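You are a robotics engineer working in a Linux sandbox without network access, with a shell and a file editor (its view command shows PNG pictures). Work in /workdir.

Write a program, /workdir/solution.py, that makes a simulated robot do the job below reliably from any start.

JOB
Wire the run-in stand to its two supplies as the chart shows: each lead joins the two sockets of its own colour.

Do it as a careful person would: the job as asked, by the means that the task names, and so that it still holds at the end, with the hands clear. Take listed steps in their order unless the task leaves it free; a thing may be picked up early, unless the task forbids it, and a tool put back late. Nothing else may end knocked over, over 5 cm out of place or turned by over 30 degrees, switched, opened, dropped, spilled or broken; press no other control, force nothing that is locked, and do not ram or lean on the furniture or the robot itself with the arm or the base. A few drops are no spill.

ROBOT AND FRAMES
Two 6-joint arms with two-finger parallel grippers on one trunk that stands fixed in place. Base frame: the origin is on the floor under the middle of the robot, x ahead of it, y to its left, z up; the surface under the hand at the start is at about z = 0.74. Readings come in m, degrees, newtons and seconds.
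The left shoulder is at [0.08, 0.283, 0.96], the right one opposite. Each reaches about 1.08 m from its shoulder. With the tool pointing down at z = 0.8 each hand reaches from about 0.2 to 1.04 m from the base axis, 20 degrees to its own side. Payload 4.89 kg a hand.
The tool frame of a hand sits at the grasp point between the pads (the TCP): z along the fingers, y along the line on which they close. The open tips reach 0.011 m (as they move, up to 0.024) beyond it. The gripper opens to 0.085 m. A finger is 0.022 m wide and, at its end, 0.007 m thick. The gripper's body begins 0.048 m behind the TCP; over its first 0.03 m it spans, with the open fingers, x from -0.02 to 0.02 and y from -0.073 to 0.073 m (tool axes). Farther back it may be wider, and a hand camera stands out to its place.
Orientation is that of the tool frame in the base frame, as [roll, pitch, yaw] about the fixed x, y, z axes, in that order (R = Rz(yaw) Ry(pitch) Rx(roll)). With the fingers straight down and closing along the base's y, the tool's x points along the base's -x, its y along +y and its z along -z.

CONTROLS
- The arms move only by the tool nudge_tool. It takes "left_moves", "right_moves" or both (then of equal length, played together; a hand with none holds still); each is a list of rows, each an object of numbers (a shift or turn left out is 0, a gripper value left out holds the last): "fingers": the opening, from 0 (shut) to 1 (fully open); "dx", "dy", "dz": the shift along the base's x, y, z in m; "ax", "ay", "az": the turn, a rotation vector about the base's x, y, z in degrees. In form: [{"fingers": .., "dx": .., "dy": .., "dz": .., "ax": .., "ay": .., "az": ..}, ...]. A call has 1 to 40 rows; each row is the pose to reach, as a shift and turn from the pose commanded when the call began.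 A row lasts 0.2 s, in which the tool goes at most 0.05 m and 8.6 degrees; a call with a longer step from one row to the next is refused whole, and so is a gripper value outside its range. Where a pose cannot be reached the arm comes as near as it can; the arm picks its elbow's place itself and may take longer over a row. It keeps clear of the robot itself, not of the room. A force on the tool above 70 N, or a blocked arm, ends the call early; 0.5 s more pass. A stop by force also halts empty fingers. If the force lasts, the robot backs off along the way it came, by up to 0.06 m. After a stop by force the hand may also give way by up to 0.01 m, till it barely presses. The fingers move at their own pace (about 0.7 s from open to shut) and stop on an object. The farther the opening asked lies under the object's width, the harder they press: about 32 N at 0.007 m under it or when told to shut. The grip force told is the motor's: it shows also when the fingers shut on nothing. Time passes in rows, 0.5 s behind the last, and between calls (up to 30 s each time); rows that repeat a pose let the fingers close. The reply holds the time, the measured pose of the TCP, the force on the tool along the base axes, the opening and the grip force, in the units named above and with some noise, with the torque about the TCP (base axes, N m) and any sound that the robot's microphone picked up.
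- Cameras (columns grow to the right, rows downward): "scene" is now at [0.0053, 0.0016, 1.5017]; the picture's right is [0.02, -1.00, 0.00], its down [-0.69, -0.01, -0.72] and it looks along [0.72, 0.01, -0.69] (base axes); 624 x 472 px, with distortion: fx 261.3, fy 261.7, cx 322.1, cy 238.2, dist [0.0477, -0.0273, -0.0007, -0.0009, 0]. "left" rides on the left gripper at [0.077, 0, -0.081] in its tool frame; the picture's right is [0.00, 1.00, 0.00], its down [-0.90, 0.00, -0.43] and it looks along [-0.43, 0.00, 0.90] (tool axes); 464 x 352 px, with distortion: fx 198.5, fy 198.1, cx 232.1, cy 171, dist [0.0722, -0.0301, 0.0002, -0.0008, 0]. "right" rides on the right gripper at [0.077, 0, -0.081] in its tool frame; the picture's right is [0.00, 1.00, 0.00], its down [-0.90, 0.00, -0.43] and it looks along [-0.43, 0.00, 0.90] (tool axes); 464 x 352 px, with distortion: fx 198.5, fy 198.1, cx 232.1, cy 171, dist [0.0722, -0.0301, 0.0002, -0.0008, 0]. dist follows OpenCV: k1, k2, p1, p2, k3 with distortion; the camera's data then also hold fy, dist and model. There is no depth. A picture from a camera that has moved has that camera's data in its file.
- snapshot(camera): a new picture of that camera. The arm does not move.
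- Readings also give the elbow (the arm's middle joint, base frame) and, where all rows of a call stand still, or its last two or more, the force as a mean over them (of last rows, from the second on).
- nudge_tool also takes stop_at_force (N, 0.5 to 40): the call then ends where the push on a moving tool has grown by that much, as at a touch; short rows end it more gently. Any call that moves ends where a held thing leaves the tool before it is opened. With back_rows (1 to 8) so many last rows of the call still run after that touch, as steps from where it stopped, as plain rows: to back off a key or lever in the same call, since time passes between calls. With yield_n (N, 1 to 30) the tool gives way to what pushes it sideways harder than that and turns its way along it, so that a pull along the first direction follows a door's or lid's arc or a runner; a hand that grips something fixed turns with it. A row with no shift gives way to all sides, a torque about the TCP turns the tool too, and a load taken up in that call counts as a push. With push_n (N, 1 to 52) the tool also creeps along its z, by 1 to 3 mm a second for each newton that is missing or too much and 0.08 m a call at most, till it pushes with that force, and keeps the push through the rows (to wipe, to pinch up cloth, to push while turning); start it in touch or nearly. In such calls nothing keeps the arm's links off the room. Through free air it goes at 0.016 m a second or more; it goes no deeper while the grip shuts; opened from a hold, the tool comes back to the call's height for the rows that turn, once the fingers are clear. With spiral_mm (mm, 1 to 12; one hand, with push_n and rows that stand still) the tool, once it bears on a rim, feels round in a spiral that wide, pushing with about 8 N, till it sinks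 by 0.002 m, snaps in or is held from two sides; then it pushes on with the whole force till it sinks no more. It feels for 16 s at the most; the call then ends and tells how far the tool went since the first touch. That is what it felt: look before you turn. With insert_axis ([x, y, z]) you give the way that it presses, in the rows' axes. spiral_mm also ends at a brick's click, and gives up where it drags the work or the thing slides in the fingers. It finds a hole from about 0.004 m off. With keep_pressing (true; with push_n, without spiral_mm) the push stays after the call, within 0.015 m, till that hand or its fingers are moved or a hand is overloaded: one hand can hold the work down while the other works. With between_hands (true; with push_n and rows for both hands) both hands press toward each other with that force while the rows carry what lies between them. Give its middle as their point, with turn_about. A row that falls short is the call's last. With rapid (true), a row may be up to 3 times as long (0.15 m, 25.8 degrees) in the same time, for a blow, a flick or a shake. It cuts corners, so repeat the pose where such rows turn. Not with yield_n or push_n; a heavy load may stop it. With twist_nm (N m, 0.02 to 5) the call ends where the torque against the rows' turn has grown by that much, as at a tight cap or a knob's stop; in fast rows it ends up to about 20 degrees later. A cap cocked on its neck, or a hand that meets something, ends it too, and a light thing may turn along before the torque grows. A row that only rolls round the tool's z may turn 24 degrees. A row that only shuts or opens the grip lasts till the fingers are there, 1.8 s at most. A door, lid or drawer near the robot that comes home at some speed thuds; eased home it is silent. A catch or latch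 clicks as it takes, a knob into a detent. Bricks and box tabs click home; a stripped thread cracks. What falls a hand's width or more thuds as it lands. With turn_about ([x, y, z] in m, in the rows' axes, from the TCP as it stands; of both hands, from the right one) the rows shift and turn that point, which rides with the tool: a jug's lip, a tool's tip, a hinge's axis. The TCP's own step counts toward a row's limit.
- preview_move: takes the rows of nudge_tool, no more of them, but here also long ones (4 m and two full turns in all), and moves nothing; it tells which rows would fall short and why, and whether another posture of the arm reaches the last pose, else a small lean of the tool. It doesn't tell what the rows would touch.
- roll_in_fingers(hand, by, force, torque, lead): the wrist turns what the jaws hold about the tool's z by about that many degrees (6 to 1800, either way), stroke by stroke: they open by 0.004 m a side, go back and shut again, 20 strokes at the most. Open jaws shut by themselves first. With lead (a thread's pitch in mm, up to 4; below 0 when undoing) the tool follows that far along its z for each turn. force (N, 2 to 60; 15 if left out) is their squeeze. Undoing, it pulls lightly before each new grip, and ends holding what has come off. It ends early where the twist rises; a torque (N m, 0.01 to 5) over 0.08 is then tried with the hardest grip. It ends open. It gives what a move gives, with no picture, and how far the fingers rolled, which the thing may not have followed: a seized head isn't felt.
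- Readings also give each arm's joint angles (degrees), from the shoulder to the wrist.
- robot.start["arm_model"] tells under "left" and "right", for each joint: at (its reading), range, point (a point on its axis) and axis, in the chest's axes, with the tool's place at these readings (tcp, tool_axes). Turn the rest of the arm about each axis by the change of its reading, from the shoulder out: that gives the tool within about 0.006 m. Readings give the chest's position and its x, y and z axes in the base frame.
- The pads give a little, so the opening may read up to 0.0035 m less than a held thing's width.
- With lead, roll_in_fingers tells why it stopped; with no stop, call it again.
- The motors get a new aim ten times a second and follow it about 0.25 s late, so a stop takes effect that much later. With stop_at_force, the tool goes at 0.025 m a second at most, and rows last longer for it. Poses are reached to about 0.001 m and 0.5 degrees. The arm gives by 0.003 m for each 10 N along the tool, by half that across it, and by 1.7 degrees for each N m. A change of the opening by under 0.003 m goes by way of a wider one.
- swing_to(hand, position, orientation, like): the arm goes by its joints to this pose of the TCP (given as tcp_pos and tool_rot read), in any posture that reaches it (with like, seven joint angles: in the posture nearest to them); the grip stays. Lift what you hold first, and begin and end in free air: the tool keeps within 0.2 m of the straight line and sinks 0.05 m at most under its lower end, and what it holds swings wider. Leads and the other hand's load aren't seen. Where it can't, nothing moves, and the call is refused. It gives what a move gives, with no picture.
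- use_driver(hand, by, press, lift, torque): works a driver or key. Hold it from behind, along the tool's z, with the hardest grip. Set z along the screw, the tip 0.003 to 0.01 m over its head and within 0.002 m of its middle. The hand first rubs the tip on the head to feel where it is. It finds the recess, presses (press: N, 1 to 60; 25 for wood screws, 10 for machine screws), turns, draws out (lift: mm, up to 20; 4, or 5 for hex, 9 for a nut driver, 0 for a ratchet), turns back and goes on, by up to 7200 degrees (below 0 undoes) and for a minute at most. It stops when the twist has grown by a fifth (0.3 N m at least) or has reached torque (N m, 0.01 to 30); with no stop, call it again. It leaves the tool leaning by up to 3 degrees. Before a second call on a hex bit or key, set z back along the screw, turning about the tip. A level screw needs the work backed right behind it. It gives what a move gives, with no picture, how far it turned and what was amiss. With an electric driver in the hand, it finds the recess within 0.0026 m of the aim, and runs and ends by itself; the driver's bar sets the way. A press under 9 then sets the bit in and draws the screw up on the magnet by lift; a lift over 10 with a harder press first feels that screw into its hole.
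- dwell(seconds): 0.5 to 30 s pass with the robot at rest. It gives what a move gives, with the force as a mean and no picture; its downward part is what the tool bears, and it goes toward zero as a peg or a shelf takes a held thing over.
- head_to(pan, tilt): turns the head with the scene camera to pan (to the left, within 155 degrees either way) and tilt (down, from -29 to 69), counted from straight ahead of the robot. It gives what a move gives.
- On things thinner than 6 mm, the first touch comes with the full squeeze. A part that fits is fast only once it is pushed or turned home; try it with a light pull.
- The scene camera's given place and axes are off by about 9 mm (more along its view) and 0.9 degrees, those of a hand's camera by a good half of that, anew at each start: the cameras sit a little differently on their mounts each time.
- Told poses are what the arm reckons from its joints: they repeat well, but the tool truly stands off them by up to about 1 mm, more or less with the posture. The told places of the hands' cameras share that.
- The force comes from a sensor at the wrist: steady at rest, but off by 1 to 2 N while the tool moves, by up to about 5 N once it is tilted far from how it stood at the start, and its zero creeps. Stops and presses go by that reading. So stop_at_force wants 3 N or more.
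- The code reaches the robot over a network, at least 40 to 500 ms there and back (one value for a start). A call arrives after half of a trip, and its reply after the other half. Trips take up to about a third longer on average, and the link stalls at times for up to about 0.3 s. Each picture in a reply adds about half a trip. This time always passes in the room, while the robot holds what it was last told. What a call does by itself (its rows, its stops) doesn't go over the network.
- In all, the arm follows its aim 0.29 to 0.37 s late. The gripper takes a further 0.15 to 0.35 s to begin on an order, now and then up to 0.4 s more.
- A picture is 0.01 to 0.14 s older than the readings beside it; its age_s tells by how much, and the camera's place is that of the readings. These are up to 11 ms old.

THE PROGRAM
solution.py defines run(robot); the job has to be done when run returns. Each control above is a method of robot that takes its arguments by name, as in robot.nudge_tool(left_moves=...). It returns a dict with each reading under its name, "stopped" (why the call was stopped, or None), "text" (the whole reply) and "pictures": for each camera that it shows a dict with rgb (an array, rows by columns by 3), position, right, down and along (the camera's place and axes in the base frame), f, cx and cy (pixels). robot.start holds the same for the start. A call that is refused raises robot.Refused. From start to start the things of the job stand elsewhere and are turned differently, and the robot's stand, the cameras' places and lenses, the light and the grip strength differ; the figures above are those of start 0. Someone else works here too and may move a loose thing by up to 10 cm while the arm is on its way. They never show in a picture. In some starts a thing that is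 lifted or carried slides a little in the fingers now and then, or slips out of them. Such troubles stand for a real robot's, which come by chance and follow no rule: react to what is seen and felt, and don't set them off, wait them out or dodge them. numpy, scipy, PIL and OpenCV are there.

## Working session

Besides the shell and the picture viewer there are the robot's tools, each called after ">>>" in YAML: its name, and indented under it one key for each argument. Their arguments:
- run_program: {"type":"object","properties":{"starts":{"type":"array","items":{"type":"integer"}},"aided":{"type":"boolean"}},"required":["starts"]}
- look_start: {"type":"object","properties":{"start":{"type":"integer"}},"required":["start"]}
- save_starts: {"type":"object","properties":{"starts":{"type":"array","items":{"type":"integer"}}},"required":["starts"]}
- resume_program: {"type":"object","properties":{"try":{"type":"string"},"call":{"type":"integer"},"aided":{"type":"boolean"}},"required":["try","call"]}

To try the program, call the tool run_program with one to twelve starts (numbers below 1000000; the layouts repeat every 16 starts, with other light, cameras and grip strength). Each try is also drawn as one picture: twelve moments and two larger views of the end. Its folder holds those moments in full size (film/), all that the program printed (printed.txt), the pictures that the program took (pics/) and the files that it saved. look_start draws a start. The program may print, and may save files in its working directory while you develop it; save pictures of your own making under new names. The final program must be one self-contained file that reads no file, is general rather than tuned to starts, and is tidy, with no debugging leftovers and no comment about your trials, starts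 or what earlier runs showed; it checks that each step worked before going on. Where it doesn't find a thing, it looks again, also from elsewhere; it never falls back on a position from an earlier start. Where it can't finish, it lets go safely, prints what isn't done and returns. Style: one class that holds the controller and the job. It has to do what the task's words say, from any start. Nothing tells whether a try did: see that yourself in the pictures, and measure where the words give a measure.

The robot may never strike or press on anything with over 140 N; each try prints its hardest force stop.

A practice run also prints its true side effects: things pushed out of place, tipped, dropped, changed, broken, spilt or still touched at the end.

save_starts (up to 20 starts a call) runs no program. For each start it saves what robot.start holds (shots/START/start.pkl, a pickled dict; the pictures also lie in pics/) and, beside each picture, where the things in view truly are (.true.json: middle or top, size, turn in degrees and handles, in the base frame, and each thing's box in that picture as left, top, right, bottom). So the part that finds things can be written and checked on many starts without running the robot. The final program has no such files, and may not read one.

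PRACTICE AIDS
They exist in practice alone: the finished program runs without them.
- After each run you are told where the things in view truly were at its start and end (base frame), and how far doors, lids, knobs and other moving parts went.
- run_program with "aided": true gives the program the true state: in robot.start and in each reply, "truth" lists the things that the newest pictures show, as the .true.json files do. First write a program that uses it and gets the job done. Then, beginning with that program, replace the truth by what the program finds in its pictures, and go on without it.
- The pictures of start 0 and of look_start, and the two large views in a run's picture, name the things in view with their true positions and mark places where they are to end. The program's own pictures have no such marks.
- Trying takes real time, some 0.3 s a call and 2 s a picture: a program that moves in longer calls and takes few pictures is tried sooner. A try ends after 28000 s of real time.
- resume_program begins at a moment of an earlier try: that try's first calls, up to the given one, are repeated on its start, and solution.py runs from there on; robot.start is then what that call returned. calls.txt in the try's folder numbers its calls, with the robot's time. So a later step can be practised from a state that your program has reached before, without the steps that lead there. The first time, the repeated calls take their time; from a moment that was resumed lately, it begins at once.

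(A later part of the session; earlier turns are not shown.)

View /workdir/tmp/a.png

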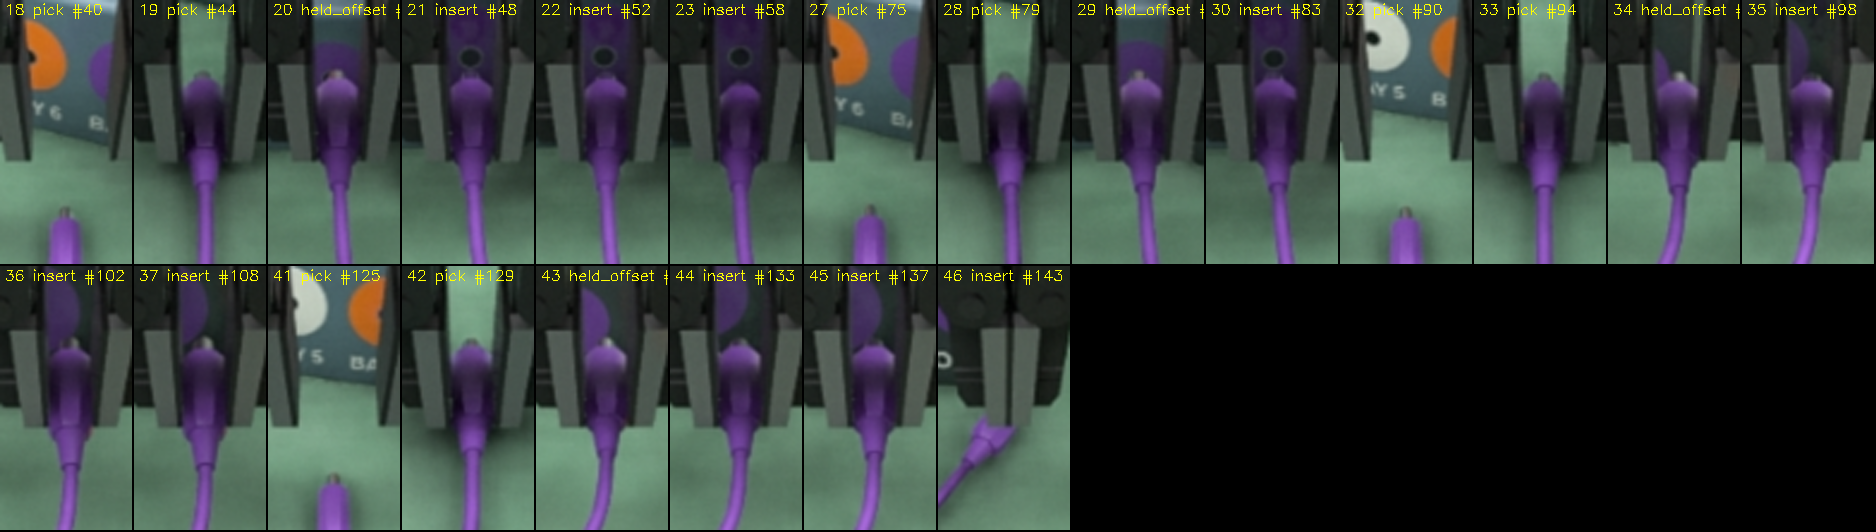

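```bash
cd /workdir && ls && wc -l src/* && cat src/00_head.py src/10_geom.py
```

```text
base.py
ev.py
lib.py
mk.sh
mont.py
off.py
pics
runs
sh.py
shots
show.py
solution.py
src
start0
tmp
tr.sh
   60 src/00_head.py
  101 src/10_geom.py
  148 src/20_sockets.py
  186 src/30_leads.py
  108 src/35_tangle.py
  256 src/40_job.py
   52 src/dev.py
    4 src/devrun.py
    1 src/traced.txt
  916 total
"""Wires the run-in stand to its two supplies: each lead joins the two sockets of its colour."""
from types import SimpleNamespace

import cv2
import numpy as np
from scipy import ndimage
from scipy.optimize import least_squares, linear_sum_assignment
from scipy.spatial.transform import Rotation

UP = np.array([0.0, 0.0, 1.0])
SIDE = {"left": 1, "right": -1}

# Colours of the leads and rings, as multiples of the mat's red, green and blue.
COLOURS = {
    "red": (1.75, 0.36, 0.38), "orange": (2.10, 0.85, 0.35), "yellow": (1.95, 1.26, 0.35),
    "green": (0.42, 1.00, 0.62), "blue": (0.40, 0.68, 1.50), "purple": (1.16, 0.48, 1.42),
    "white": (2.00, 1.60, 1.88),
}
MAT_TINT = np.array([0.787, 1.0, 0.812])

# The equipment (m).
TABLE_GUESS = 0.74
TABLE_DEPTH = 0.355
CELL = 0.0015
CABLE_RADIUS = 0.0018
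SOCKET_HEIGHT = 0.042
SUPPLY_SOCKETS = {"left": 4, "right": 3}
STAND_SOCKETS = 7
BOX_MARGIN, BOX_DEPTH, BOX_HEIGHT = 0.024, 0.14, 0.103

# A plug as (distance ahead of the body's front, radius) along its axis.
PLUG_RADIUS, BARREL = 0.006, 0.0105
BODY = ((0.0, 0.006), (-0.021, 0.006), (-0.026, 0.0042))
SLEEVE = ((-0.026, 0.0036), (-0.0355, 0.0025))
TAIL = ((-0.0355, 0.0018), (-0.042, 0.0018))
PIN = ((BARREL, 0.003), (0.0, 0.003))

# The gripper (m).
FINGER_TIP = 0.0243
CAMERA = np.array([0.077, 0.0, -0.081])
STRADDLE = 0.021

# The hold on a plug: the tool's lean in degrees, and its place ahead, left and up from the body's front.
TILT = 10
HOLD = np.array([-0.0201, 0.0, 0.0241])
CARRY_HEIGHT = 0.07


class Patcher:
    """Controller of both arms, and the wiring job."""

    def __init__(self, robot):
        self.robot = robot
        self.now = robot.start
        self.mount = {hand: np.zeros(6) for hand in SIDE}
        self.table = {hand: TABLE_GUESS for hand in SIDE}
        self.boxes = {}
        self.sockets = []
        self.working = None

    # ---------------------------------------------------------------- geometry

    @staticmethod
    def axes(yaw, pitch=0.0):
        """Rows: ahead, to the left and up, for a heading and a rise in degrees."""
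        return Rotation.from_euler("ZY", [yaw, -pitch], degrees=True).as_matrix().T

    @staticmethod
    def attitude(yaw, tilt, roll=0.0):
        """Tool axes with the fingers down, their tips leaning ahead by tilt and the camera behind."""
        return Rotation.from_euler("ZYX", [yaw, -tilt, roll], degrees=True).as_matrix() @ np.diag([-1.0, 1.0, -1.0])

    @staticmethod
    def distort(view, xy):
        k1, k2, p1, p2, k3 = view.dist
        x, y = xy[..., 0], xy[..., 1]
        r2 = np.minimum(x * x + y * y, 2.6)
        gain = 1 + r2 * (k1 + r2 * (k2 + r2 * k3))
        return np.stack([x * gain + 2 * p1 * x * y + p2 * (r2 + 2 * x * x),
                         y * gain + 2 * p2 * x * y + p1 * (r2 + 2 * y * y)], -1)

    def project(self, view, points):
        local = (points - view.eye) @ view.frame
        xy = np.clip(local[..., :2] / np.maximum(local[..., 2:], 1e-3), -8, 8)
        return self.distort(view, xy) * view.focus + view.centre

    def unproject(self, view, pixels, height):
        """Where the rays of these pixels meet a level plane; far away for rays that don't."""
        seen = (pixels - view.centre) / view.focus
        xy = seen.copy()
        for _ in range(6):
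            xy += seen - self.distort(view, xy)
        rays = np.concatenate([xy, np.ones_like(xy[..., :1])], -1) @ view.frame.T
        return view.eye + rays * (view.eye[2] - height) / np.maximum(-rays[..., 2:], 1e-3)

    def sample(self, view, image, points, outside=0.0):
        """Values of an image of this view at points of the room."""
        pixels = np.moveaxis(self.project(view, points)[..., ::-1], -1, 0)
        layers = [ndimage.map_coordinates(layer, pixels, order=1, cval=outside)
                  for layer in np.moveaxis(np.atleast_3d(image), -1, 0)]
        return np.stack(layers, -1) if image.ndim == 3 else layers[0]

    # ---------------------------------------------------------------- controller

    def pose(self, hand):
        turn = Rotation.from_euler("xyz", self.now[hand + "_tool_rot"], degrees=True)
        return np.array(self.now[hand + "_tcp_pos"]), turn.as_matrix()

    def force(self, hand):
        return np.array(self.now.get(hand + "_mean force", self.now[hand + "_contact_force"]))

    def nudge(self, hand, steps, gap=None, **options):
        """Plays rows of shift and turn; tells whether they ran to their end."""
        rows = [dict(zip(("dx", "dy", "dz", "ax", "ay", "az"), map(float, step))) for step in steps]
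        if gap is not None:
            for row in rows:
                row["fingers"] = gap / 0.085
        self.now = self.robot.nudge_tool(**{hand + "_moves": rows}, **options)
        return not self.now["stopped"]

    def shift(self, hand, by, gap=None, step=0.01, **options):
        count = int(np.clip(np.ceil(np.linalg.norm(by) / step), 1, 38))
        shares = np.minimum(np.arange(1, count + 3) / count, 1)
        return self.nudge(hand, np.outer(shares, np.r_[by, 0, 0, 0]), gap, **options)

    def travel(self, hand, *poses, gap=None, step=0.04, **options):
        """Goes through these poses in straight lines; tells whether it got to the last."""
        way = []
        place, turn = self.pose(hand)
        for goal, goal_turn in poses:
            spin = Rotation.from_matrix(goal_turn @ turn.T).as_rotvec()
            count = int(np.ceil(max(np.linalg.norm(goal - place) / step, np.degrees(np.linalg.norm(spin)) / 7, 0.1)))
            way += [(place + (goal - place) * s, Rotation.from_rotvec(spin * s).as_matrix() @ turn)
                    for s in np.arange(1, count + 1) / count]
            place, turn = goal, goal_turn
        for first in range(0, len(way), 20):
            here, here_turn = self.pose(hand)
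            steps = [np.r_[p - here, Rotation.from_matrix(r @ here_turn.T).as_rotvec(degrees=True)]
                     for p, r in way[first:first + 20]]
            if not self.nudge(hand, steps + steps[-1:] * 2, gap, **options):
                return False
        return np.linalg.norm(self.pose(hand)[0] - place) < 0.004

    def look(self, hand):
        picture = self.robot.snapshot(camera=hand)["pictures"][hand]
        told = Rotation.from_matrix(np.stack([picture[k] for k in ("right", "down", "along")], 1))
        view = SimpleNamespace(
            hand=hand, rgb=np.asarray(picture["rgb"], np.float32), tool=self.pose(hand),
            gap=self.now[hand + "_finger_gap"], told=(np.array(picture["position"]), told.as_matrix()),
            focus=np.array([picture["f"], picture.get("fy", picture["f"])]),
            centre=np.array([picture["cx"], picture["cy"]]), dist=picture.get("dist", np.zeros(5)))
        return self.mounted(view, self.mount[hand])

    @staticmethod
    def mounted(view, mount):
        """Corrects the camera's told place by the shift and turn that it has on its mount."""
        eye, frame = view.told
        view.eye = eye + frame @ mount[:3]
        view.frame = frame @ Rotation.from_rotvec(mount[3:]).as_matrix()
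        return view
```

```bash
cd /workdir && cat src/20_sockets.py src/30_leads.py
```

```text
    # ---------------------------------------------------------------- sockets

    def circles(self, yaw, radii, count):
        """Offsets of points on circles in an upright face with this heading."""
        angles = np.arange(count) * 2 * np.pi / count
        rim = np.outer(np.cos(angles), self.axes(yaw)[1]) + np.outer(np.sin(angles), UP)
        return np.multiply.outer(radii, rim)

    def find_rings(self, view):
        """Evenly coloured discs of a ring's size with a dark hole in the middle."""
        value = view.rgb.max(2)
        dent = np.max([ndimage.gaussian_filter(value, 2 * s) - ndimage.gaussian_filter(value, s) for s in (0.8, 1.5, 3)], 0)
        holes = np.argwhere((dent == ndimage.maximum_filter(dent, 5)) & (dent > 4))[:, ::-1].astype(float)
        places = self.unproject(view, holes, self.table[view.hand] + SOCKET_HEIGHT)
        places = places[(np.linalg.norm(places - view.eye, axis=1) < 0.7) & (places[:, 0] > view.eye[0])]
        headings = (-25, 0, 25)
        scores = []
        for yaw in headings:
            seen = self.sample(view, view.rgb, places[:, None, None] + self.circles(yaw, [0, 0.008, 0.011, 0.019], 24))
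            colour = np.median(seen[:, 1:3], (1, 2))
            off = np.linalg.norm(seen - colour[:, None, None], axis=-1)
            contrast = np.minimum(np.percentile(off[:, 3], 15, 1), 2 * (colour.max(1) - seen[:, 0, 0].max(1)))
            scores.append(contrast / (np.percentile(off[:, 1:3], 90, (1, 2)) + 4))
        rings = []
        for i in np.argsort(-np.max(scores, 0)):
            if np.max(scores, 0)[i] > 1.5 and all(np.linalg.norm(places[i] - r.place) > 0.02 for r in rings):
                ring = self.centre_ring(view, places[i], headings[np.argmax(scores, 0)[i]])
                if ring:
                    rings.append(ring)
        return rings

    def centre_ring(self, view, place, yaw):
        """Fits a ring's outline; None unless it is all there and of the right size."""
        radii = np.linspace(0.010, 0.0205, 36)
        angles = np.arange(48) * 2 * np.pi / 48
        waves = np.stack([np.ones(48)] + [f(k * angles) for k in (1, 2) for f in (np.cos, np.sin)], 1)
        for _ in range(3):
            seen = self.sample(view, view.rgb, place + self.circles(yaw, radii, 48))
            inner, outer = seen[:4].mean(0), seen[-4:].mean(0)
            share = ((seen - outer) * (inner - outer)).sum(-1) / (((inner - outer) ** 2).sum(-1) + 1e-6)
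            edge = radii[0] + np.clip(share, -0.2, 1.2).mean(0) * np.ptp(radii)
            fit = np.linalg.lstsq(waves, edge, rcond=None)[0]
            place = place + fit[1] * self.axes(yaw)[1] + fit[2] * UP
        if np.std(edge - waves @ fit) > 0.0004 or not 0.0135 < fit[0] < 0.018:
            return None
        pixel = self.project(view, place)
        return SimpleNamespace(view=view, pixel=pixel, rgb=np.median(inner, 0),
                               place=self.unproject(view, pixel, self.table[view.hand] + SOCKET_HEIGHT))

    def ring_rows(self, hand, rings):
        """Sorts sightings into sockets, and these into the hand's supply and the stand, left to right."""
        groups = []
        for ring in sorted(rings, key=lambda r: np.linalg.norm(r.place - r.view.eye)):
            near = [g for g in groups if abs(g[0].place[1] - ring.place[1]) < 0.018
                    and abs(g[0].place[0] - ring.place[0]) < 0.03]
            if near:
                near[0].append(ring)
            else:
                groups.append([ring])
        rows, last = [], None
        for group in sorted(groups, key=lambda g: -g[0].place[1]):
            place = np.median([r.place for r in group], 0)
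            if last is None or np.linalg.norm(place - last) > 0.053:
                rows.append([])
            rows[-1].append(group)
            last = place
        rows = [row for row in rows if len(row) > 1][::SIDE[hand]]
        for supply, stand in zip(rows, rows[1:]):
            if (len(supply), len(stand)) == (SUPPLY_SOCKETS[hand], STAND_SOCKETS):
                return supply, stand
        return None

    def row_places(self, row, count):
        """The sockets of a row given as middle, heading and spacing, left to right."""
        return row[:3] - np.outer((np.arange(count) - (count - 1) / 2) * row[4], self.axes(row[3])[1])

    def adjust(self, hand, rows):
        """Solves for the camera's mount and both rows at once; gives the rows and the typical miss in pixels."""
        guess = [self.mount[hand]]
        for row in rows:
            places = np.array([group[0].place for group in row])
            span = places[0] - places[-1]
            guess.append(np.r_[places.mean(0), np.degrees(np.arctan2(-span[0], span[1])),
                               np.linalg.norm(span) / (len(row) - 1)])
        views = list({id(r.view): r.view for row in rows for group in row for r in group}.values())

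        def misses(x):
            for view in views:
                self.mounted(view, x[:6])
            out = [self.project(ring.view, place) - ring.pixel
                   for row, params in zip(rows, x[6:].reshape(2, 5))
                   for group, place in zip(row, self.row_places(params, len(row))) for ring in group]
            return np.r_[np.ravel(out), x[:3] * 20, x[3:6] * 10]

        fit = least_squares(misses, np.concatenate(guess), x_scale="jac", loss="soft_l1", f_scale=0.3)
        return fit.x[:6], fit.x[6:].reshape(2, 5), np.median(np.abs(fit.fun))

    def survey(self, hand):
        """Finds the sockets of the stand and of this hand's supply, and calibrates the hand's camera on them."""
        rings, rows = [], None
        for x, y in ((0.55, 0.12), (0.62, 0.22), (0.62, 0.02), (0.45, 0.12), (0.7, 0.3), (0.7, -0.05)):
            spot = np.array([x, y * SIDE[hand], self.table[hand] + 0.19])
            self.travel(hand, (spot, self.attitude(0, 42)), gap=0.085)
            rings += self.find_rings(self.look(hand))
            rows = self.ring_rows(hand, rings)
            if rows:
                break
        else:
            return False
        places = np.array([group[0].place for row in rows for group in row])
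        middle = places.mean(0)
        span = rows[1][0][0].place - rows[1][-1][0].place
        heading = np.degrees(np.arctan2(-span[0], span[1]))
        for swing, tilt, roll, reach, aside in ((-30, 20, 0, 0.18, 0), (0, 25, 22, 0.16, 0), (30, 20, 0, 0.18, 0),
                                                (0, 0, 0, 0.17, -0.06), (0, 25, -22, 0.16, 0),
                                                (0, 42, 0, 0.17, 0.06)):
            turn = self.attitude(heading + swing, tilt, roll)
            spot = middle + aside * self.axes(heading)[1] - turn @ np.array([-0.43, 0, 0.9]) * reach + 0.03 * UP
            self.travel(hand, (spot, turn))
            rings += self.find_rings(self.look(hand))
        rows = self.ring_rows(hand, rings)
        if not rows:
            return False
        mount, fitted, miss = self.adjust(hand, rows)
        if miss > 0.3:
            return False
        self.mount[hand] = mount
        self.table[hand] = fitted[:, 2].mean() - SOCKET_HEIGHT
        self.note_sockets(hand, rows, fitted)
        return True

    def note_sockets(self, hand, rows, fitted):
        """Names the rings' colours; the hand takes those of its supply and their partners on the stand."""
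        names = list(COLOURS)
        wanted = np.array(list(COLOURS.values())) * MAT_TINT
        wanted /= wanted.sum(1, keepdims=True)
        seen = [np.array([np.median([r.rgb for r in group], 0) for group in row]) for row in rows]
        white = seen[1][np.argmax(seen[1].min(1))]
        mine = None
        for name, colours, row in zip((hand, "stand"), seen, fitted):
            tints = colours / white
            tints /= tints.sum(1, keepdims=True)
            found = [names[k] for k in linear_sum_assignment(((tints[:, None] - wanted) ** 2).sum(-1))[1]]
            mine = mine or found
            self.boxes[name] = SimpleNamespace(place=row[:3], yaw=row[3], half=(len(found) - 1) / 2 * row[4] + BOX_MARGIN)
            self.sockets += [SimpleNamespace(hand=hand, colour=colour, place=place, yaw=row[3], box=name, wired=False)
                             for colour, place in zip(found, self.row_places(row, len(found))) if colour in mine]

    # ---------------------------------------------------------------- seeing the leads

    @staticmethod
    def finger_parts(gap):
        """Corner points of the gripper's convex parts in the tool's axes."""
        tip = FINGER_TIP - 0.0133 * (gap / 0.085) ** 3
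        inner = gap / 2
        slabs = [[(0.011, inner, inner + 0.007, tip), (0.011, inner, inner + 0.007, tip - 0.0375)],
                 [(0.0075, inner + 0.006, inner + 0.011, tip - 0.004), (0.0085, inner + 0.006, inner + 0.015, tip - 0.012),
                  (0.0135, inner + 0.002, inner + 0.02, tip - 0.036)],
                 [(0.0195, inner + 0.002, inner + 0.016, tip - 0.038), (0.0195, 0.008, 0.03, -0.08),
                  (0.0135, inner, inner + 0.03, tip - 0.04), (0.0135, 0.03, 0.055 + 0.2 * gap, -0.05)]]
        parts = [np.array([(sx * x, sy * y, z) for x, *ys, z in slab for y in ys for sx in (-1, 1)])
                 for slab in slabs for sy in (-1, 1)]
        return parts + [np.array([(x, y, z) for x in (-0.02, 0.02) for y in (-0.03, 0.03) for z in (-0.05, -0.08)])]

    def box_corners(self, box, hand):
        ahead, left, _ = self.axes(box.yaw)
        foot = np.r_[box.place[:2], self.table[hand]]
        return np.array([foot + a * ahead + b * left + c * UP for a in (0, BOX_DEPTH)
                         for b in (-box.half, box.half) for c in (0, BOX_HEIGHT)])

    def silhouette(self, view, parts, margin=0):
        """Mask of the pixels that these convex parts of the room cover."""
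        mask = np.zeros(view.rgb.shape[:2], np.uint8)
        for points in parts:
            between = (points[:, None] + points[None]).reshape(-1, 3) / 2
            hull = cv2.convexHull(np.round(self.project(view, between)).astype(np.int32))
            cv2.fillConvexPoly(mask, hull, 1)
        return cv2.dilate(mask, np.ones((2 * margin + 1,) * 2, np.uint8)) > 0

    def paint(self, view):
        """Adds to a view how strongly each pixel has each lead's colour, and which pixels hand and boxes hide."""
        place, turn = view.tool
        hand = self.silhouette(view, [place + part @ turn.T for part in self.finger_parts(view.gap)], 1)
        view.boxes = self.silhouette(view, [self.box_corners(b, view.hand) for b in self.boxes.values()], 1)
        view.hidden = hand | view.boxes
        rgb = cv2.GaussianBlur(view.rgb, (0, 0), 0.6)
        tint = rgb / np.maximum(rgb[..., 1:2], 1)
        matlike = ~view.hidden & (np.abs(tint - MAT_TINT).max(2) < 0.13) & (tint[..., ::2].max(2) < 0.92)
        mat = np.median(rgb[matlike if matlike.sum() > 500 else ~view.hidden], 0)
        ratio = rgb / mat
        bright = ratio.mean(2)
        chroma = (ratio - bright[..., None]) / (bright[..., None] + 0.08)
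        matlike = ~view.hidden & (np.linalg.norm(chroma, axis=2) < 0.07) & (bright < 1.45)
        level = ((cv2.GaussianBlur(bright * matlike, (0, 0), 9) + 1e-4)
                 / (cv2.GaussianBlur(matlike.astype(np.float32), (0, 0), 9) + 1e-4))
        names = [name for name in COLOURS if name != "white"]
        hues = np.array([np.array(COLOURS[name]) / np.mean(COLOURS[name]) - 1 for name in names])
        sizes = np.linalg.norm(hues, axis=1)
        along = chroma @ (hues / sizes[:, None]).T
        nearest = along.argmax(2)
        view.colours = {}
        for k, name in enumerate(names):
            part = np.clip(np.where(nearest == k, along[..., k] / sizes[k], 0), 0, 1)
            view.colours[name] = (part / (part + (1 - part) * np.mean(COLOURS[name]))).astype(np.float32)
        pale = np.clip((0.33 - np.linalg.norm(chroma, axis=2)) / 0.1, 0, 1)
        white = pale * np.clip((np.minimum(ratio[..., 0], ratio[..., 2]) / level - 1.05) / 0.65, 0, 1)
        for name in names:
            view.colours[name] *= 1 - white
        view.colours["white"] = white.astype(np.float32)
        view.likeness = dict(zip(names, np.moveaxis(along, 2, 0)), white=white)
        dull = (bright < 0.68) & (self.others(view, None) < 0.45)
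        view.fingers = hand & (cv2.dilate(dull.astype(np.uint8), np.ones((3, 3), np.uint8)) > 0)
        view.hidden = view.fingers | view.boxes
        return view

    @staticmethod
    def others(view, colour):
        return np.max([layer for name, layer in view.colours.items() if name != colour], 0)

    def plug_points(self, place, yaw, pitch, shape):
        """Corners of one eight-sided part of a plug."""
        angles = (np.arange(8) + 0.5) * np.pi / 4
        corners = [(s, r * np.cos(a) / np.cos(np.pi / 8), r * np.sin(a) / np.cos(np.pi / 8))
                   for s, r in shape for a in angles]
        return place + np.array(corners) @ self.axes(yaw, pitch)

    def outside(self, view, pixels, pose, shapes):
        """How far these pixels lie outside the picture of a plug's parts; pose is place, heading and rise."""
        nearest = np.inf
        for shape in shapes:
            corners = self.project(view, self.plug_points(pose[:3], pose[3], pose[4], shape))
            hull = corners[cv2.convexHull(corners.astype(np.float32), returnPoints=False).ravel()]
            edges = np.roll(hull, -1, 0) - hull
            normals = edges[:, ::-1] * (1, -1) / np.maximum(np.linalg.norm(edges, axis=1, keepdims=True), 1e-9)
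            nearest = np.minimum(nearest, (pixels @ normals.T - (hull * normals).sum(1)).max(1))
        return nearest

    def plug_patch(self, view, colour, pose, hidden):
        """The usable pixels round a plug, and how much of its colour they have."""
        middle = pose[:3] - 0.018 * self.axes(pose[3], pose[4])[0]
        scale = view.focus[0] / max((middle - view.eye) @ view.frame[:, 2], 0.03)
        reach = int(0.045 * scale) + 4
        u, v = np.round(self.project(view, middle)).astype(int)
        height, width = hidden.shape
        rows, cols = np.meshgrid(np.arange(max(v - reach, 0), min(v + reach, height)),
                                 np.arange(max(u - reach, 0), min(u + reach, width)), indexing="ij")
        rows, cols = rows.ravel(), cols.ravel()
        pixels = np.c_[cols, rows].astype(float)
        if not len(pixels):
            return None
        distance = self.outside(view, pixels, pose, (BODY, SLEEVE))
        own = view.colours[colour][rows, cols]
        usable = (distance < 0.003 * scale + 1.5) & ~hidden[rows, cols]
        usable &= ndimage.maximum_filter(self.others(view, colour) * (view.colours[colour] < 0.2), 3)[rows, cols] < 0.45
        core = distance < -0.8
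        if (usable & core).sum() < 12:
            return None
        full = max(np.percentile(own[usable & core], 50), 0.5)
        return SimpleNamespace(view=view, pixels=pixels[usable], own=np.clip(own[usable] / full, 0, 1),
                               seen=(usable & core).sum() / core.sum())

    def patch_misses(self, patch, pose):
        distance = self.outside(patch.view, patch.pixels, pose, (BODY, SLEEVE, TAIL))
        return 0.5 - 0.5 * np.tanh(distance / 1.1) - patch.own

    def fit_plug(self, views, colour, pose, loose=1.0):
        """Fits a plug that lies on or near the table to its outlines in these views."""
        rest = self.table[views[0].hand] + PLUG_RADIUS
        for _ in range(2):
            patches = [p for p in (self.plug_patch(v, colour, pose, v.hidden) for v in views) if p]
            if not patches:
                return None

            def misses(x):
                return np.concatenate([self.patch_misses(p, x) for p in patches]
                                      + [[(x[2] - rest) / (0.002 * loose), x[4] / (6 * loose)]])

            pose = self.solve(misses, pose, np.array([1e-4, 1e-4, 1e-4, 0.3, 0.3]))
        misfit = max(np.sum(self.patch_misses(p, pose) ** 2) / max(np.sum(p.own), 1) for p in patches)
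        return SimpleNamespace(colour=colour, pose=pose, place=pose[:3], yaw=(pose[3] + 180) % 360 - 180, pitch=pose[4],
                               misfit=misfit, seen=patches[-1].seen if patches[-1].view is views[-1] else 0.0)

    @staticmethod
    def solve(misses, start, steps):
        """Damped least squares by finite differences of the given steps."""
        x, now = np.array(start, float), misses(start)
        for _ in range(10):
            slopes = np.stack([misses(x + step) - now for step in np.diag(steps)], 1)
            normal = slopes.T @ slopes
            move = -np.linalg.solve(normal + 1e-4 * np.eye(len(x)) * (1 + normal), slopes.T @ now)
            move /= max(np.abs(move).max() / 25, 1)
            x = x + move * steps
            now = misses(x)
            if np.abs(move).max() < 0.5:
                break
        return x

    def find_plugs(self, view, colour):
        """The plugs of this colour that lie on the table in a view, best first."""
        rest = self.table[view.hand] + PLUG_RADIUS
        own = np.clip(view.colours[colour] / 0.75, 0, 1) * ~view.hidden
        own_or_covered = np.maximum(own, 0.5 * ((self.others(view, colour) > 0.4) | view.hidden))
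        xs, ys = np.meshgrid(np.arange(-0.3, 0.3, 0.0015), np.arange(-0.36, 0.36, 0.0015), indexing="ij")
        grid = np.stack([xs + view.eye[0], ys + view.eye[1], np.full_like(xs, rest)], -1)
        thick = ndimage.gaussian_filter(self.sample(view, own, grid), 2.6)
        peaks = grid[(thick == ndimage.maximum_filter(thick, 7)) & (thick > 0.5)]
        inside = [(s, t) for s in np.arange(-0.021, 0, 0.003) for t in (-0.004, 0, 0.004)]
        inside += [(s, 0) for s in np.arange(-0.042, -0.022, 0.002)]
        beside = [(s, t) for s in np.arange(-0.021, 0, 0.006) for t in (-0.0105, 0.0105)]
        beside += [(s, t) for s in (-0.036, -0.04) for t in (-0.0065, 0.0065)]
        beside += [(s, t) for s in (0.007, 0.01, 0.013) for t in (-0.002, 0, 0.002)]
        yaws = np.arange(-180, 180, 10)
        frames = np.array([self.axes(yaw)[:2] for yaw in yaws])
        fronts = np.array([(s, t) for s in (0.006, 0.009, 0.012, 0.015, 0.018) for t in (-0.002, 0, 0.002)])
        plugs = []
        for peak in peaks:
            places = peak + np.einsum("fk,ykd->yfd", fronts, frames)
            score = sum(sign * self.sample(view, own_or_covered,
                                           places[:, :, None] + np.einsum("pk,ykd->ypd", points, frames)[:, None], 0.5).mean(2)
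                        for sign, points in ((1, inside), (-1, beside)))
            i, k = np.unravel_index(score.argmax(), score.shape)
            if score[i, k] > 0.4 and all(np.linalg.norm(p.place - places[i, k]) > 0.006 for p in plugs):
                plug = self.fit_plug([view], colour, np.r_[places[i, k], yaws[i], 0.0], loose=0.1)
                if plug and plug.misfit < 0.3 and plug.seen > 0.35:
                    plugs.append(plug)
        best = []
        for plug in sorted(plugs, key=lambda p: p.misfit / p.seen):
            if all(np.linalg.norm(self.middle(plug) - self.middle(other)) > 0.011 for other in best):
                best.append(plug)
        return best

    def middle(self, plug):
        return plug.place - 0.012 * self.axes(plug.yaw, plug.pitch)[0]
```

```bash
cd /workdir && cat src/35_tangle.py src/40_job.py
```

```text
    # ---------------------------------------------------------------- judging what lies on what

    def patch_of_table(self, hand, place, yaw, along, across, height=CABLE_RADIUS):
        """A level grid of points, laid out from a place by a heading."""
        offsets = np.stack(np.meshgrid(along, across, indexing="ij"), -1)
        return np.r_[place[:2], self.table[hand] + height] + offsets @ self.axes(yaw)[:2]

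    def glance(self, views, points, kind="colours"):
        """How strongly these points show each colour, each taken from the nearest view that has it in sight."""
        seen = {colour: np.zeros(points.shape[:-1], np.float32) for colour in COLOURS}
        nearest = np.full(points.shape[:-1], np.inf)
        for view in views:
            distance = np.linalg.norm(points - view.eye, axis=-1)
            shown = (distance < nearest) & (self.sample(view, view.hidden.astype(np.float32), points, 1.0) < 0.01)
            nearest[shown] = distance[shown]
            layers = self.sample(view, np.dstack([getattr(view, kind)[colour] for colour in COLOURS]), points[shown])
            for colour, layer in zip(COLOURS, layers.T):
                seen[colour][shown] = layer
        return seen

    def ground(self, views):
        """The leads on the table before the boxes, as seen from above: rows run towards the boxes."""
        hand, stand = views[0].hand, self.boxes["stand"]
        points = self.patch_of_table(hand, stand.place, stand.yaw, np.arange(-TABLE_DEPTH, 0.08, CELL),
                                     np.arange(-0.62, 0.52, CELL))
        masks = {}
        for colour, layer in self.glance(views, points).items():
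            marks, count = ndimage.label(layer > 0.22, np.ones((3, 3)))
            strong = ndimage.sum(layer > 0.4, marks, np.arange(count + 1)) > 8
            broad = ndimage.maximum(ndimage.distance_transform_edt(marks > 0), marks, np.arange(count + 1)) > 0.02 / CELL
            masks[colour] = (strong & ~broad)[marks] & (marks > 0)
        return SimpleNamespace(hand=hand, views=views, points=points, masks=masks,
                               likeness=self.glance(views, points, "likeness"))

    @staticmethod
    def lying_on(ground, colour):
        """For each lead that crosses over this one: the places where it cuts this one's picture in two."""
        own, likeness = ground.masks[colour], ground.likeness
        apart = ndimage.distance_transform_edt(~own) * CELL
        cuts = {}
        for name, mask in ground.masks.items():
            if name != colour and np.any(mask & (apart < 0.006)):
                pieces = ndimage.label(own | ((apart < 0.008) & (likeness[colour] > np.maximum(likeness[name], 0.1))),
                                       np.ones((3, 3)))[0]
                beside = sum(ndimage.distance_transform_edt((pieces != k) | ~own) < 0.013 / CELL for k in np.unique(pieces[own]))
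                if np.any(mask & (beside > 1)):
                    cuts[name] = ground.points[mask & (beside > 1)]
        return cuts

    def hits_box(self, hand, place, turn, gap):
        """Whether the gripper or its camera would touch a box in this pose."""
        camera = CAMERA + 0.025 * np.array([(x, y, z) for x in (-1, 1) for y in (-1, 1) for z in (-1, 1)])
        parts = [(p[:, None] + p[None]).reshape(-1, 3) / 2 for p in self.finger_parts(gap) + [camera]]
        points = place + np.concatenate(parts) @ turn.T
        for box in self.boxes.values():
            ahead, left, _ = ((points - box.place) @ self.axes(box.yaw).T).T
            inside = (ahead > -0.002) & (ahead < BOX_DEPTH + 0.005) & (np.abs(left) < box.half + 0.005)
            if np.any(inside & (points[:, 2] < self.table[hand] + BOX_HEIGHT + 0.005)):
                return True
        return False

    def hindrance(self, views, plug):
        """What keeps the fingers from taking this plug, or None."""
        hand = views[0].hand
        if abs(plug.yaw) > 135:
            return "points away"
        if self.hits_box(hand, *self.hold_pose(plug.place, plug.yaw), STRADDLE):
            return "too near a box"
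        along, across = np.arange(-0.04, 0.0205, 0.001), np.arange(-0.032, 0.0325, 0.001)
        s, t = np.meshgrid(along, np.abs(across), indexing="ij")
        seen = self.glance(views[-1:], self.patch_of_table(hand, plug.place, plug.yaw, along, across, 0.008))
        foreign = np.max([layer for colour, layer in seen.items() if colour != plug.colour], 0) > 0.45
        if np.sum(foreign & (t < 0.004) & (s > -0.024) & (s < -0.003)) > 6:
            return "under a cable"
        beside = (np.max(list(seen.values()), 0) > 0.45) & (t > 0.0085)
        if np.any(ndimage.binary_opening(beside, self.disc(4)) & (t < 0.02) & (s > -0.031) & (s < -0.002)):
            return "beside a plug"
        own = [self.silhouette(view, [self.plug_points(plug.place, plug.yaw, plug.pitch, shape)
                                      for shape in (PIN, BODY, SLEEVE, TAIL)], 2) for view in views]
        for height in np.arange(0.008, 0.055, 0.003):
            room = np.where(s < -0.002, (s > -0.033) & (t < min(0.016 + 0.5 * height, 0.032)), (s < 0.013) & (t < 0.008))
            points = self.patch_of_table(hand, plug.place, plug.yaw, along, across, height)[room]
            for colour in {socket.colour for socket in self.sockets if socket.wired}:
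                layers = [np.where(view.hidden, 1, view.colours[colour] * ~mask) for view, mask in zip(views, own)]
                layers[-1] = layers[-1] * ~views[-1].hidden
                there = np.min([self.sample(view, layer, points, 1.0) for view, layer in zip(views, layers)], 0)
                if np.sum(there > 0.35) > 12:
                    return "under a raised cable"
        return None

    @staticmethod
    def disc(radius):
        return np.hypot(*np.mgrid[-radius:radius + 1, -radius:radius + 1]) <= radius

    def cable_holds(self, views, colour, places):
        """Those of these places where the fingers can take this cable and nothing else, with their headings."""
        yaws = np.arange(-90, 90, 10)
        frames = np.array([self.axes(yaw)[:2] for yaw in yaws])
        line = [(s, 0) for s in np.arange(-0.009, 0.0091, 0.003)]
        area = np.array([(s, t) for s in np.arange(-0.014, 0.0141, 0.004) for t in np.arange(-0.018, 0.0181, 0.002)])
        on, around = (self.glance(views, places[:, None, None] + np.einsum("pk,ykd->ypd", offsets, frames))
                      for offsets in (line, area))
        foreign = np.max([layer for name, layer in around.items() if name != colour], 0).max(2)
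        under_tips = around[colour][:, :, (np.abs(area[:, 1]) > 0.007) & (np.abs(area[:, 0]) < 0.012)].max(2)
        score = np.where((foreign < 0.35) & (under_tips < 0.3), on[colour].mean(2), 0)
        good = score.max(1) > 0.42
        return places[good], yaws[score.argmax(1)][good]

    # ---------------------------------------------------------------- handling

    def hold_pose(self, place, yaw):
        """The tool's pose when it holds a plug that has this place and heading."""
        return place + HOLD @ self.axes(yaw), self.attitude(yaw, TILT)

    def over(self, hand, place, turn, gap=None):
        """Goes to a pose by way of a height that clears the boxes."""
        here, now = self.pose(hand)
        safe = self.table[hand] + 0.145
        return self.travel(hand, (np.r_[here[:2], max(here[2], safe)], now), (np.r_[place[:2], max(place[2], safe)], turn),
                           (place, turn), gap=gap)

    def take_over(self, hand):
        """Puts the working hand aside, unless it is this one."""
        if self.working not in (hand, None):
            self.over(self.working, np.array([0.5, 0.45 * SIDE[self.working], 1.1]), self.attitude(0, 0))
        self.working = hand

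    def look_down(self, hand, spot, height):
        """A picture from straight above a spot on the table."""
        turn = self.attitude(self.boxes["stand"].yaw, -8)
        self.over(hand, np.r_[spot[:2], self.table[hand] + height] - turn @ CAMERA, turn, STRADDLE)
        return self.paint(self.look(hand))

    def scan(self, hand):
        """Pictures of this hand's half of the table."""
        stand = self.boxes["stand"]
        return self.ground([self.look_down(hand, stand.place + np.array([-back, 0.19 * SIDE[hand], 0]) @ self.axes(stand.yaw), 0.3)
                            for back in (0.14, 0.33)])

    def loose_plugs(self, views, colour):
        """The plugs of a colour that lie about, without those that sit in sockets."""
        wired = [s for s in self.sockets if s.colour == colour and s.wired]
        plugs = []
        for view in views:
            seated = [self.project(view, s.place - 0.012 * self.axes(s.yaw)[0]) for s in wired]
            for plug in self.find_plugs(view, colour):
                if plug.misfit < 0.15 and all(np.linalg.norm(self.project(view, self.middle(plug)) - at) > 8 for at in seated):
                    plug.views = [view]
                    plugs.append(plug)
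        best = []
        for plug in sorted(plugs, key=lambda p: p.misfit / p.seen):
            if all(np.linalg.norm(self.middle(plug) - self.middle(other)) > 0.011 for other in best):
                best.append(plug)
        return best[:2 - len(wired)]

    def pick(self, hand, plug):
        """Takes a plug by its body; gives it as last seen, or None."""
        top = self.look_down(hand, self.middle(plug), 0.24)
        plug = min(self.loose_plugs([top], plug.colour), key=lambda p: np.linalg.norm(p.place - plug.place), default=None)
        if not plug or self.hindrance([top], plug):
            return None
        place, turn = self.hold_pose(plug.place, plug.yaw)
        self.over(hand, place + 0.065 * UP, turn, STRADDLE)
        near = self.paint(self.look(hand))
        plug = self.fit_plug([top, near], plug.colour, plug.pose)
        if not plug or plug.misfit > 0.2 or plug.seen < 0.5:
            return None
        place, turn = self.hold_pose(np.r_[plug.place[:2], self.table[hand] + PLUG_RADIUS], plug.yaw)
        self.travel(hand, (place + 0.016 * UP, turn), step=0.02)
        self.shift(hand, place - self.pose(hand)[0], step=0.004, stop_at_force=5)
        self.shift(hand, np.zeros(3), gap=0.0)
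        self.look(hand)
        if 0.0105 < self.now[hand + "_finger_gap"] < 0.0135:
            return plug
        self.let_go(hand)
        return None

    def carry(self, hand, plug, socket):
        """Lifts the plug clear and brings it before and above the socket."""
        place, turn = self.pose(hand)
        ahead = self.axes(socket.yaw)[0]
        goal, goal_turn = self.hold_pose(socket.place - 0.045 * ahead, socket.yaw)
        start = place - 0.012 * self.axes(plug.yaw)[0] + 0.005 * UP
        top = self.table[hand] + CARRY_HEIGHT + HOLD[2]
        way = [(start, turn), (np.r_[start[:2], top], turn)]
        stand = self.axes(self.boxes["stand"].yaw)[0]
        limit = min(s.place @ stand for s in self.sockets if s.hand == hand) - 0.075
        for corner, corner_turn in ((start, turn), (goal, goal_turn)):
            way.append((np.r_[(corner - max(corner @ stand - limit, 0) * stand)[:2], top], corner_turn))
        return self.travel(hand, *way, (np.r_[goal[:2], top], goal_turn), step=0.02)

    def held_offset(self, hand, socket):
        """How far the held plug sits ahead and to the left of its intended place in the fingers; None if it isn't seen."""
        view = self.paint(self.look(hand))
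        axes = self.axes(socket.yaw)
        place = view.tool[0] - HOLD @ axes

        def pose(offset):
            return np.r_[place + offset @ axes[:2], socket.yaw, 0]

        offset = np.zeros(2)
        for _ in range(3):
            patch = self.plug_patch(view, socket.colour, pose(offset), view.hidden)
            if not patch:
                return None
            offset = self.solve(lambda x: self.patch_misses(patch, pose(x)), offset, np.full(2, 1e-4))
        return offset

    def insert(self, hand, socket, offset):
        axes = self.axes(socket.yaw)
        home, turn = self.hold_pose(socket.place - offset @ axes[:2], socket.yaw)
        for attempt in range(3):
            self.travel(hand, (home - 0.018 * axes[0], turn), step=0.012)
            self.look(hand)
            if attempt:
                self.shift(hand, 0.012 * axes[0], step=0.002, stop_at_force=4)
                self.nudge(hand, np.zeros((3, 6)), push_n=16, spiral_mm=5, insert_axis=axes[0].tolist())
                if "snap" in self.now["text"]:
                    return True
            for _ in range(2):
                here, now = self.pose(hand)
                self.travel(hand, (here + ((home - here) @ axes[0] + 0.008) * axes[0], turn), step=0.002, stop_at_force=22)
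                if "snap" in self.now["text"]:
                    return True
        self.travel(hand, (home - 0.03 * axes[0], turn), step=0.005)
        return False

    def let_go(self, hand):
        self.shift(hand, np.zeros(3), gap=STRADDLE)
        place, turn = self.pose(hand)
        self.travel(hand, (place - 0.03 * turn[:, 2], turn), step=0.015)

    def put_back(self, hand, plug):
        """Lays the held plug down where it was taken."""
        place, turn = self.hold_pose(plug.place, plug.yaw)
        here, now = self.pose(hand)
        top = self.table[hand] + CARRY_HEIGHT + HOLD[2]
        self.travel(hand, (np.r_[here[:2], top], now), (np.r_[place[:2], top], turn), (place + 0.012 * UP, turn), step=0.02)
        self.shift(hand, -0.012 * UP, step=0.004, stop_at_force=4)

    def plug_in(self, hand, plug, socket):
        plug = self.pick(hand, plug)
        if not plug:
            return False
        if self.carry(hand, plug, socket):
            offset = self.held_offset(hand, socket)
            socket.wired = offset is not None and self.insert(hand, socket, offset)
        if not socket.wired and self.now[hand + "_finger_gap"] > 0.005:
            self.put_back(hand, plug)
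        self.let_go(hand)
        return socket.wired

    def tug(self, hand, colour, place, yaw, by):
        """Takes a cable near this place and drags it along just above the table."""
        turn = self.attitude(yaw, 0)
        self.over(hand, place + 0.085 * UP, turn, 0.016)
        view = self.paint(self.look(hand))
        steps = np.arange(-0.01, 0.0101, 0.001)
        nearby = self.patch_of_table(hand, place, yaw, steps[::4], steps).reshape(-1, 3)
        places, yaws = self.cable_holds([view], colour, nearby)
        if not len(places):
            return False
        place = places.mean(0)
        self.travel(hand, (place + (FINGER_TIP + 0.006) * UP, turn), step=0.02)
        self.shift(hand, -0.012 * UP, step=0.002, stop_at_force=3)
        self.shift(hand, 0.0005 * UP)
        self.shift(hand, np.zeros(3), gap=0.0)
        self.look(hand)
        self.shift(hand, 0.008 * UP)
        self.shift(hand, by, stop_at_force=5)
        self.look(hand)
        self.shift(hand, -0.005 * UP)
        self.let_go(hand)
        return True

    def way_out(self, ground, colour, cuts):
        """The shift that draws a lead back by its loop from under the others, and how much of it the table lacks."""
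        stand = self.boxes["stand"]
        back = -self.axes(stand.yaw)[0]
        mask = ground.masks[colour]
        own, heads = ground.points[mask], ground.points[ndimage.binary_opening(mask, self.disc(3))]
        way = own.mean(0) - heads.mean(0) if len(heads) else back
        way = way / np.linalg.norm(way) if way @ back > 0.5 * np.linalg.norm(way) else back
        length = max([0.04] + [(places @ way).max() - (own @ way).min() + 0.02 for places in cuts.values()])
        room = (TABLE_DEPTH - 0.1 - ((own - stand.place) @ back).min()) / (way @ back)
        return way * min(length, max(room, 0.02)), max(length - room, 0)

    def draw_out(self, ground, lead):
        places, yaws = self.cable_holds(ground.views, lead.colour, ground.points[ground.masks[lead.colour]][::2])
        if not len(places):
            return False
        k = np.argmax(places @ lead.pull)
        return self.tug(ground.hand, lead.colour, places[k], yaws[k], lead.pull)

    # ---------------------------------------------------------------- the job

    def open_sockets(self, colour):
        return [s for s in self.sockets if s.colour == colour and not s.wired]

    def rate(self, ground, colour):
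        """How a lead lies, and what it would cost to wire it next."""
        sockets = self.open_sockets(colour)
        plugs = self.loose_plugs(ground.views, colour)
        above = self.lying_on(ground, colour)
        loose = {name for name in above if len(self.open_sockets(name)) == 2}
        troubles = [self.hindrance(plug.views, plug) for plug in plugs]
        ready = len(plugs) == len(sockets) and not any(troubles) and (not above or len(sockets) == 1)
        span = np.ptp([s.place[1] for s in self.sockets if s.colour == colour])
        pull, lack = (np.zeros(3), 0) if ready else self.way_out(ground, colour, above)
        return SimpleNamespace(colour=colour, plugs=plugs, above=set(above), loose=loose, troubles=troubles, ready=ready, pull=pull,
                               cost=100 * len(sockets) + bool(loose) + np.linalg.norm(pull) + 3 * lack + 0.1 * span)

    def first_move(self, plugs, sockets):
        """The plug and socket to begin with: a short way, on which the cable stays off the other plug."""
        def cost(plug, other, socket):
            axes = self.axes(plug.yaw)
            outward = axes[1] * np.sign((plug.place - other.place) @ axes[1])
            bend = socket.place - 0.08 * self.axes(socket.yaw)[0]
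            path = np.r_[np.linspace(socket.place, bend, 10), np.linspace(bend, plug.place - 0.17 * axes[0], 30)]
            nearest = min((path - self.middle(other))[:, :2], key=np.linalg.norm)
            room = np.linalg.norm(nearest) * np.sign(nearest @ outward[:2])
            return np.linalg.norm(socket.place - plug.place) + 10 * max(0.04 - room, 0)

        return min(((plug, other, socket) for plug, other in (plugs, plugs[::-1]) for socket in sockets),
                   key=lambda move: cost(*move))

    def wire(self, hand, lead):
        plug, sockets = lead.plugs[0], self.open_sockets(lead.colour)
        if len(sockets) == 2:
            first, plug, socket = self.first_move(lead.plugs, sockets)
            if not self.plug_in(hand, first, socket):
                return False
        return self.plug_in(hand, plug, self.open_sockets(lead.colour)[0])

    def run(self):
        self.working = "right"
        for hand in SIDE:
            self.take_over(hand)
            self.survey(hand)
        hand, switched = "right", False
        for _ in range(18):
            colours = {s.colour for s in self.sockets if s.hand == hand and not s.wired}
            other = "left" if hand == "right" else "right"
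            if all(s.wired for s in self.sockets):
                break
            if not colours:
                hand = other
                continue
            self.take_over(hand)
            ground = self.scan(hand)
            lead = min((self.rate(ground, colour) for colour in sorted(colours)), key=lambda lead: lead.cost)
            if lead.loose - colours and not switched:
                hand, switched = other, True
                continue
            switched = False
            if lead.ready:
                self.wire(hand, lead)
            elif len(self.open_sockets(lead.colour)) == 2:
                self.draw_out(ground, lead)
            else:
                break
        self.scan(hand)
        self.take_over(None)
```

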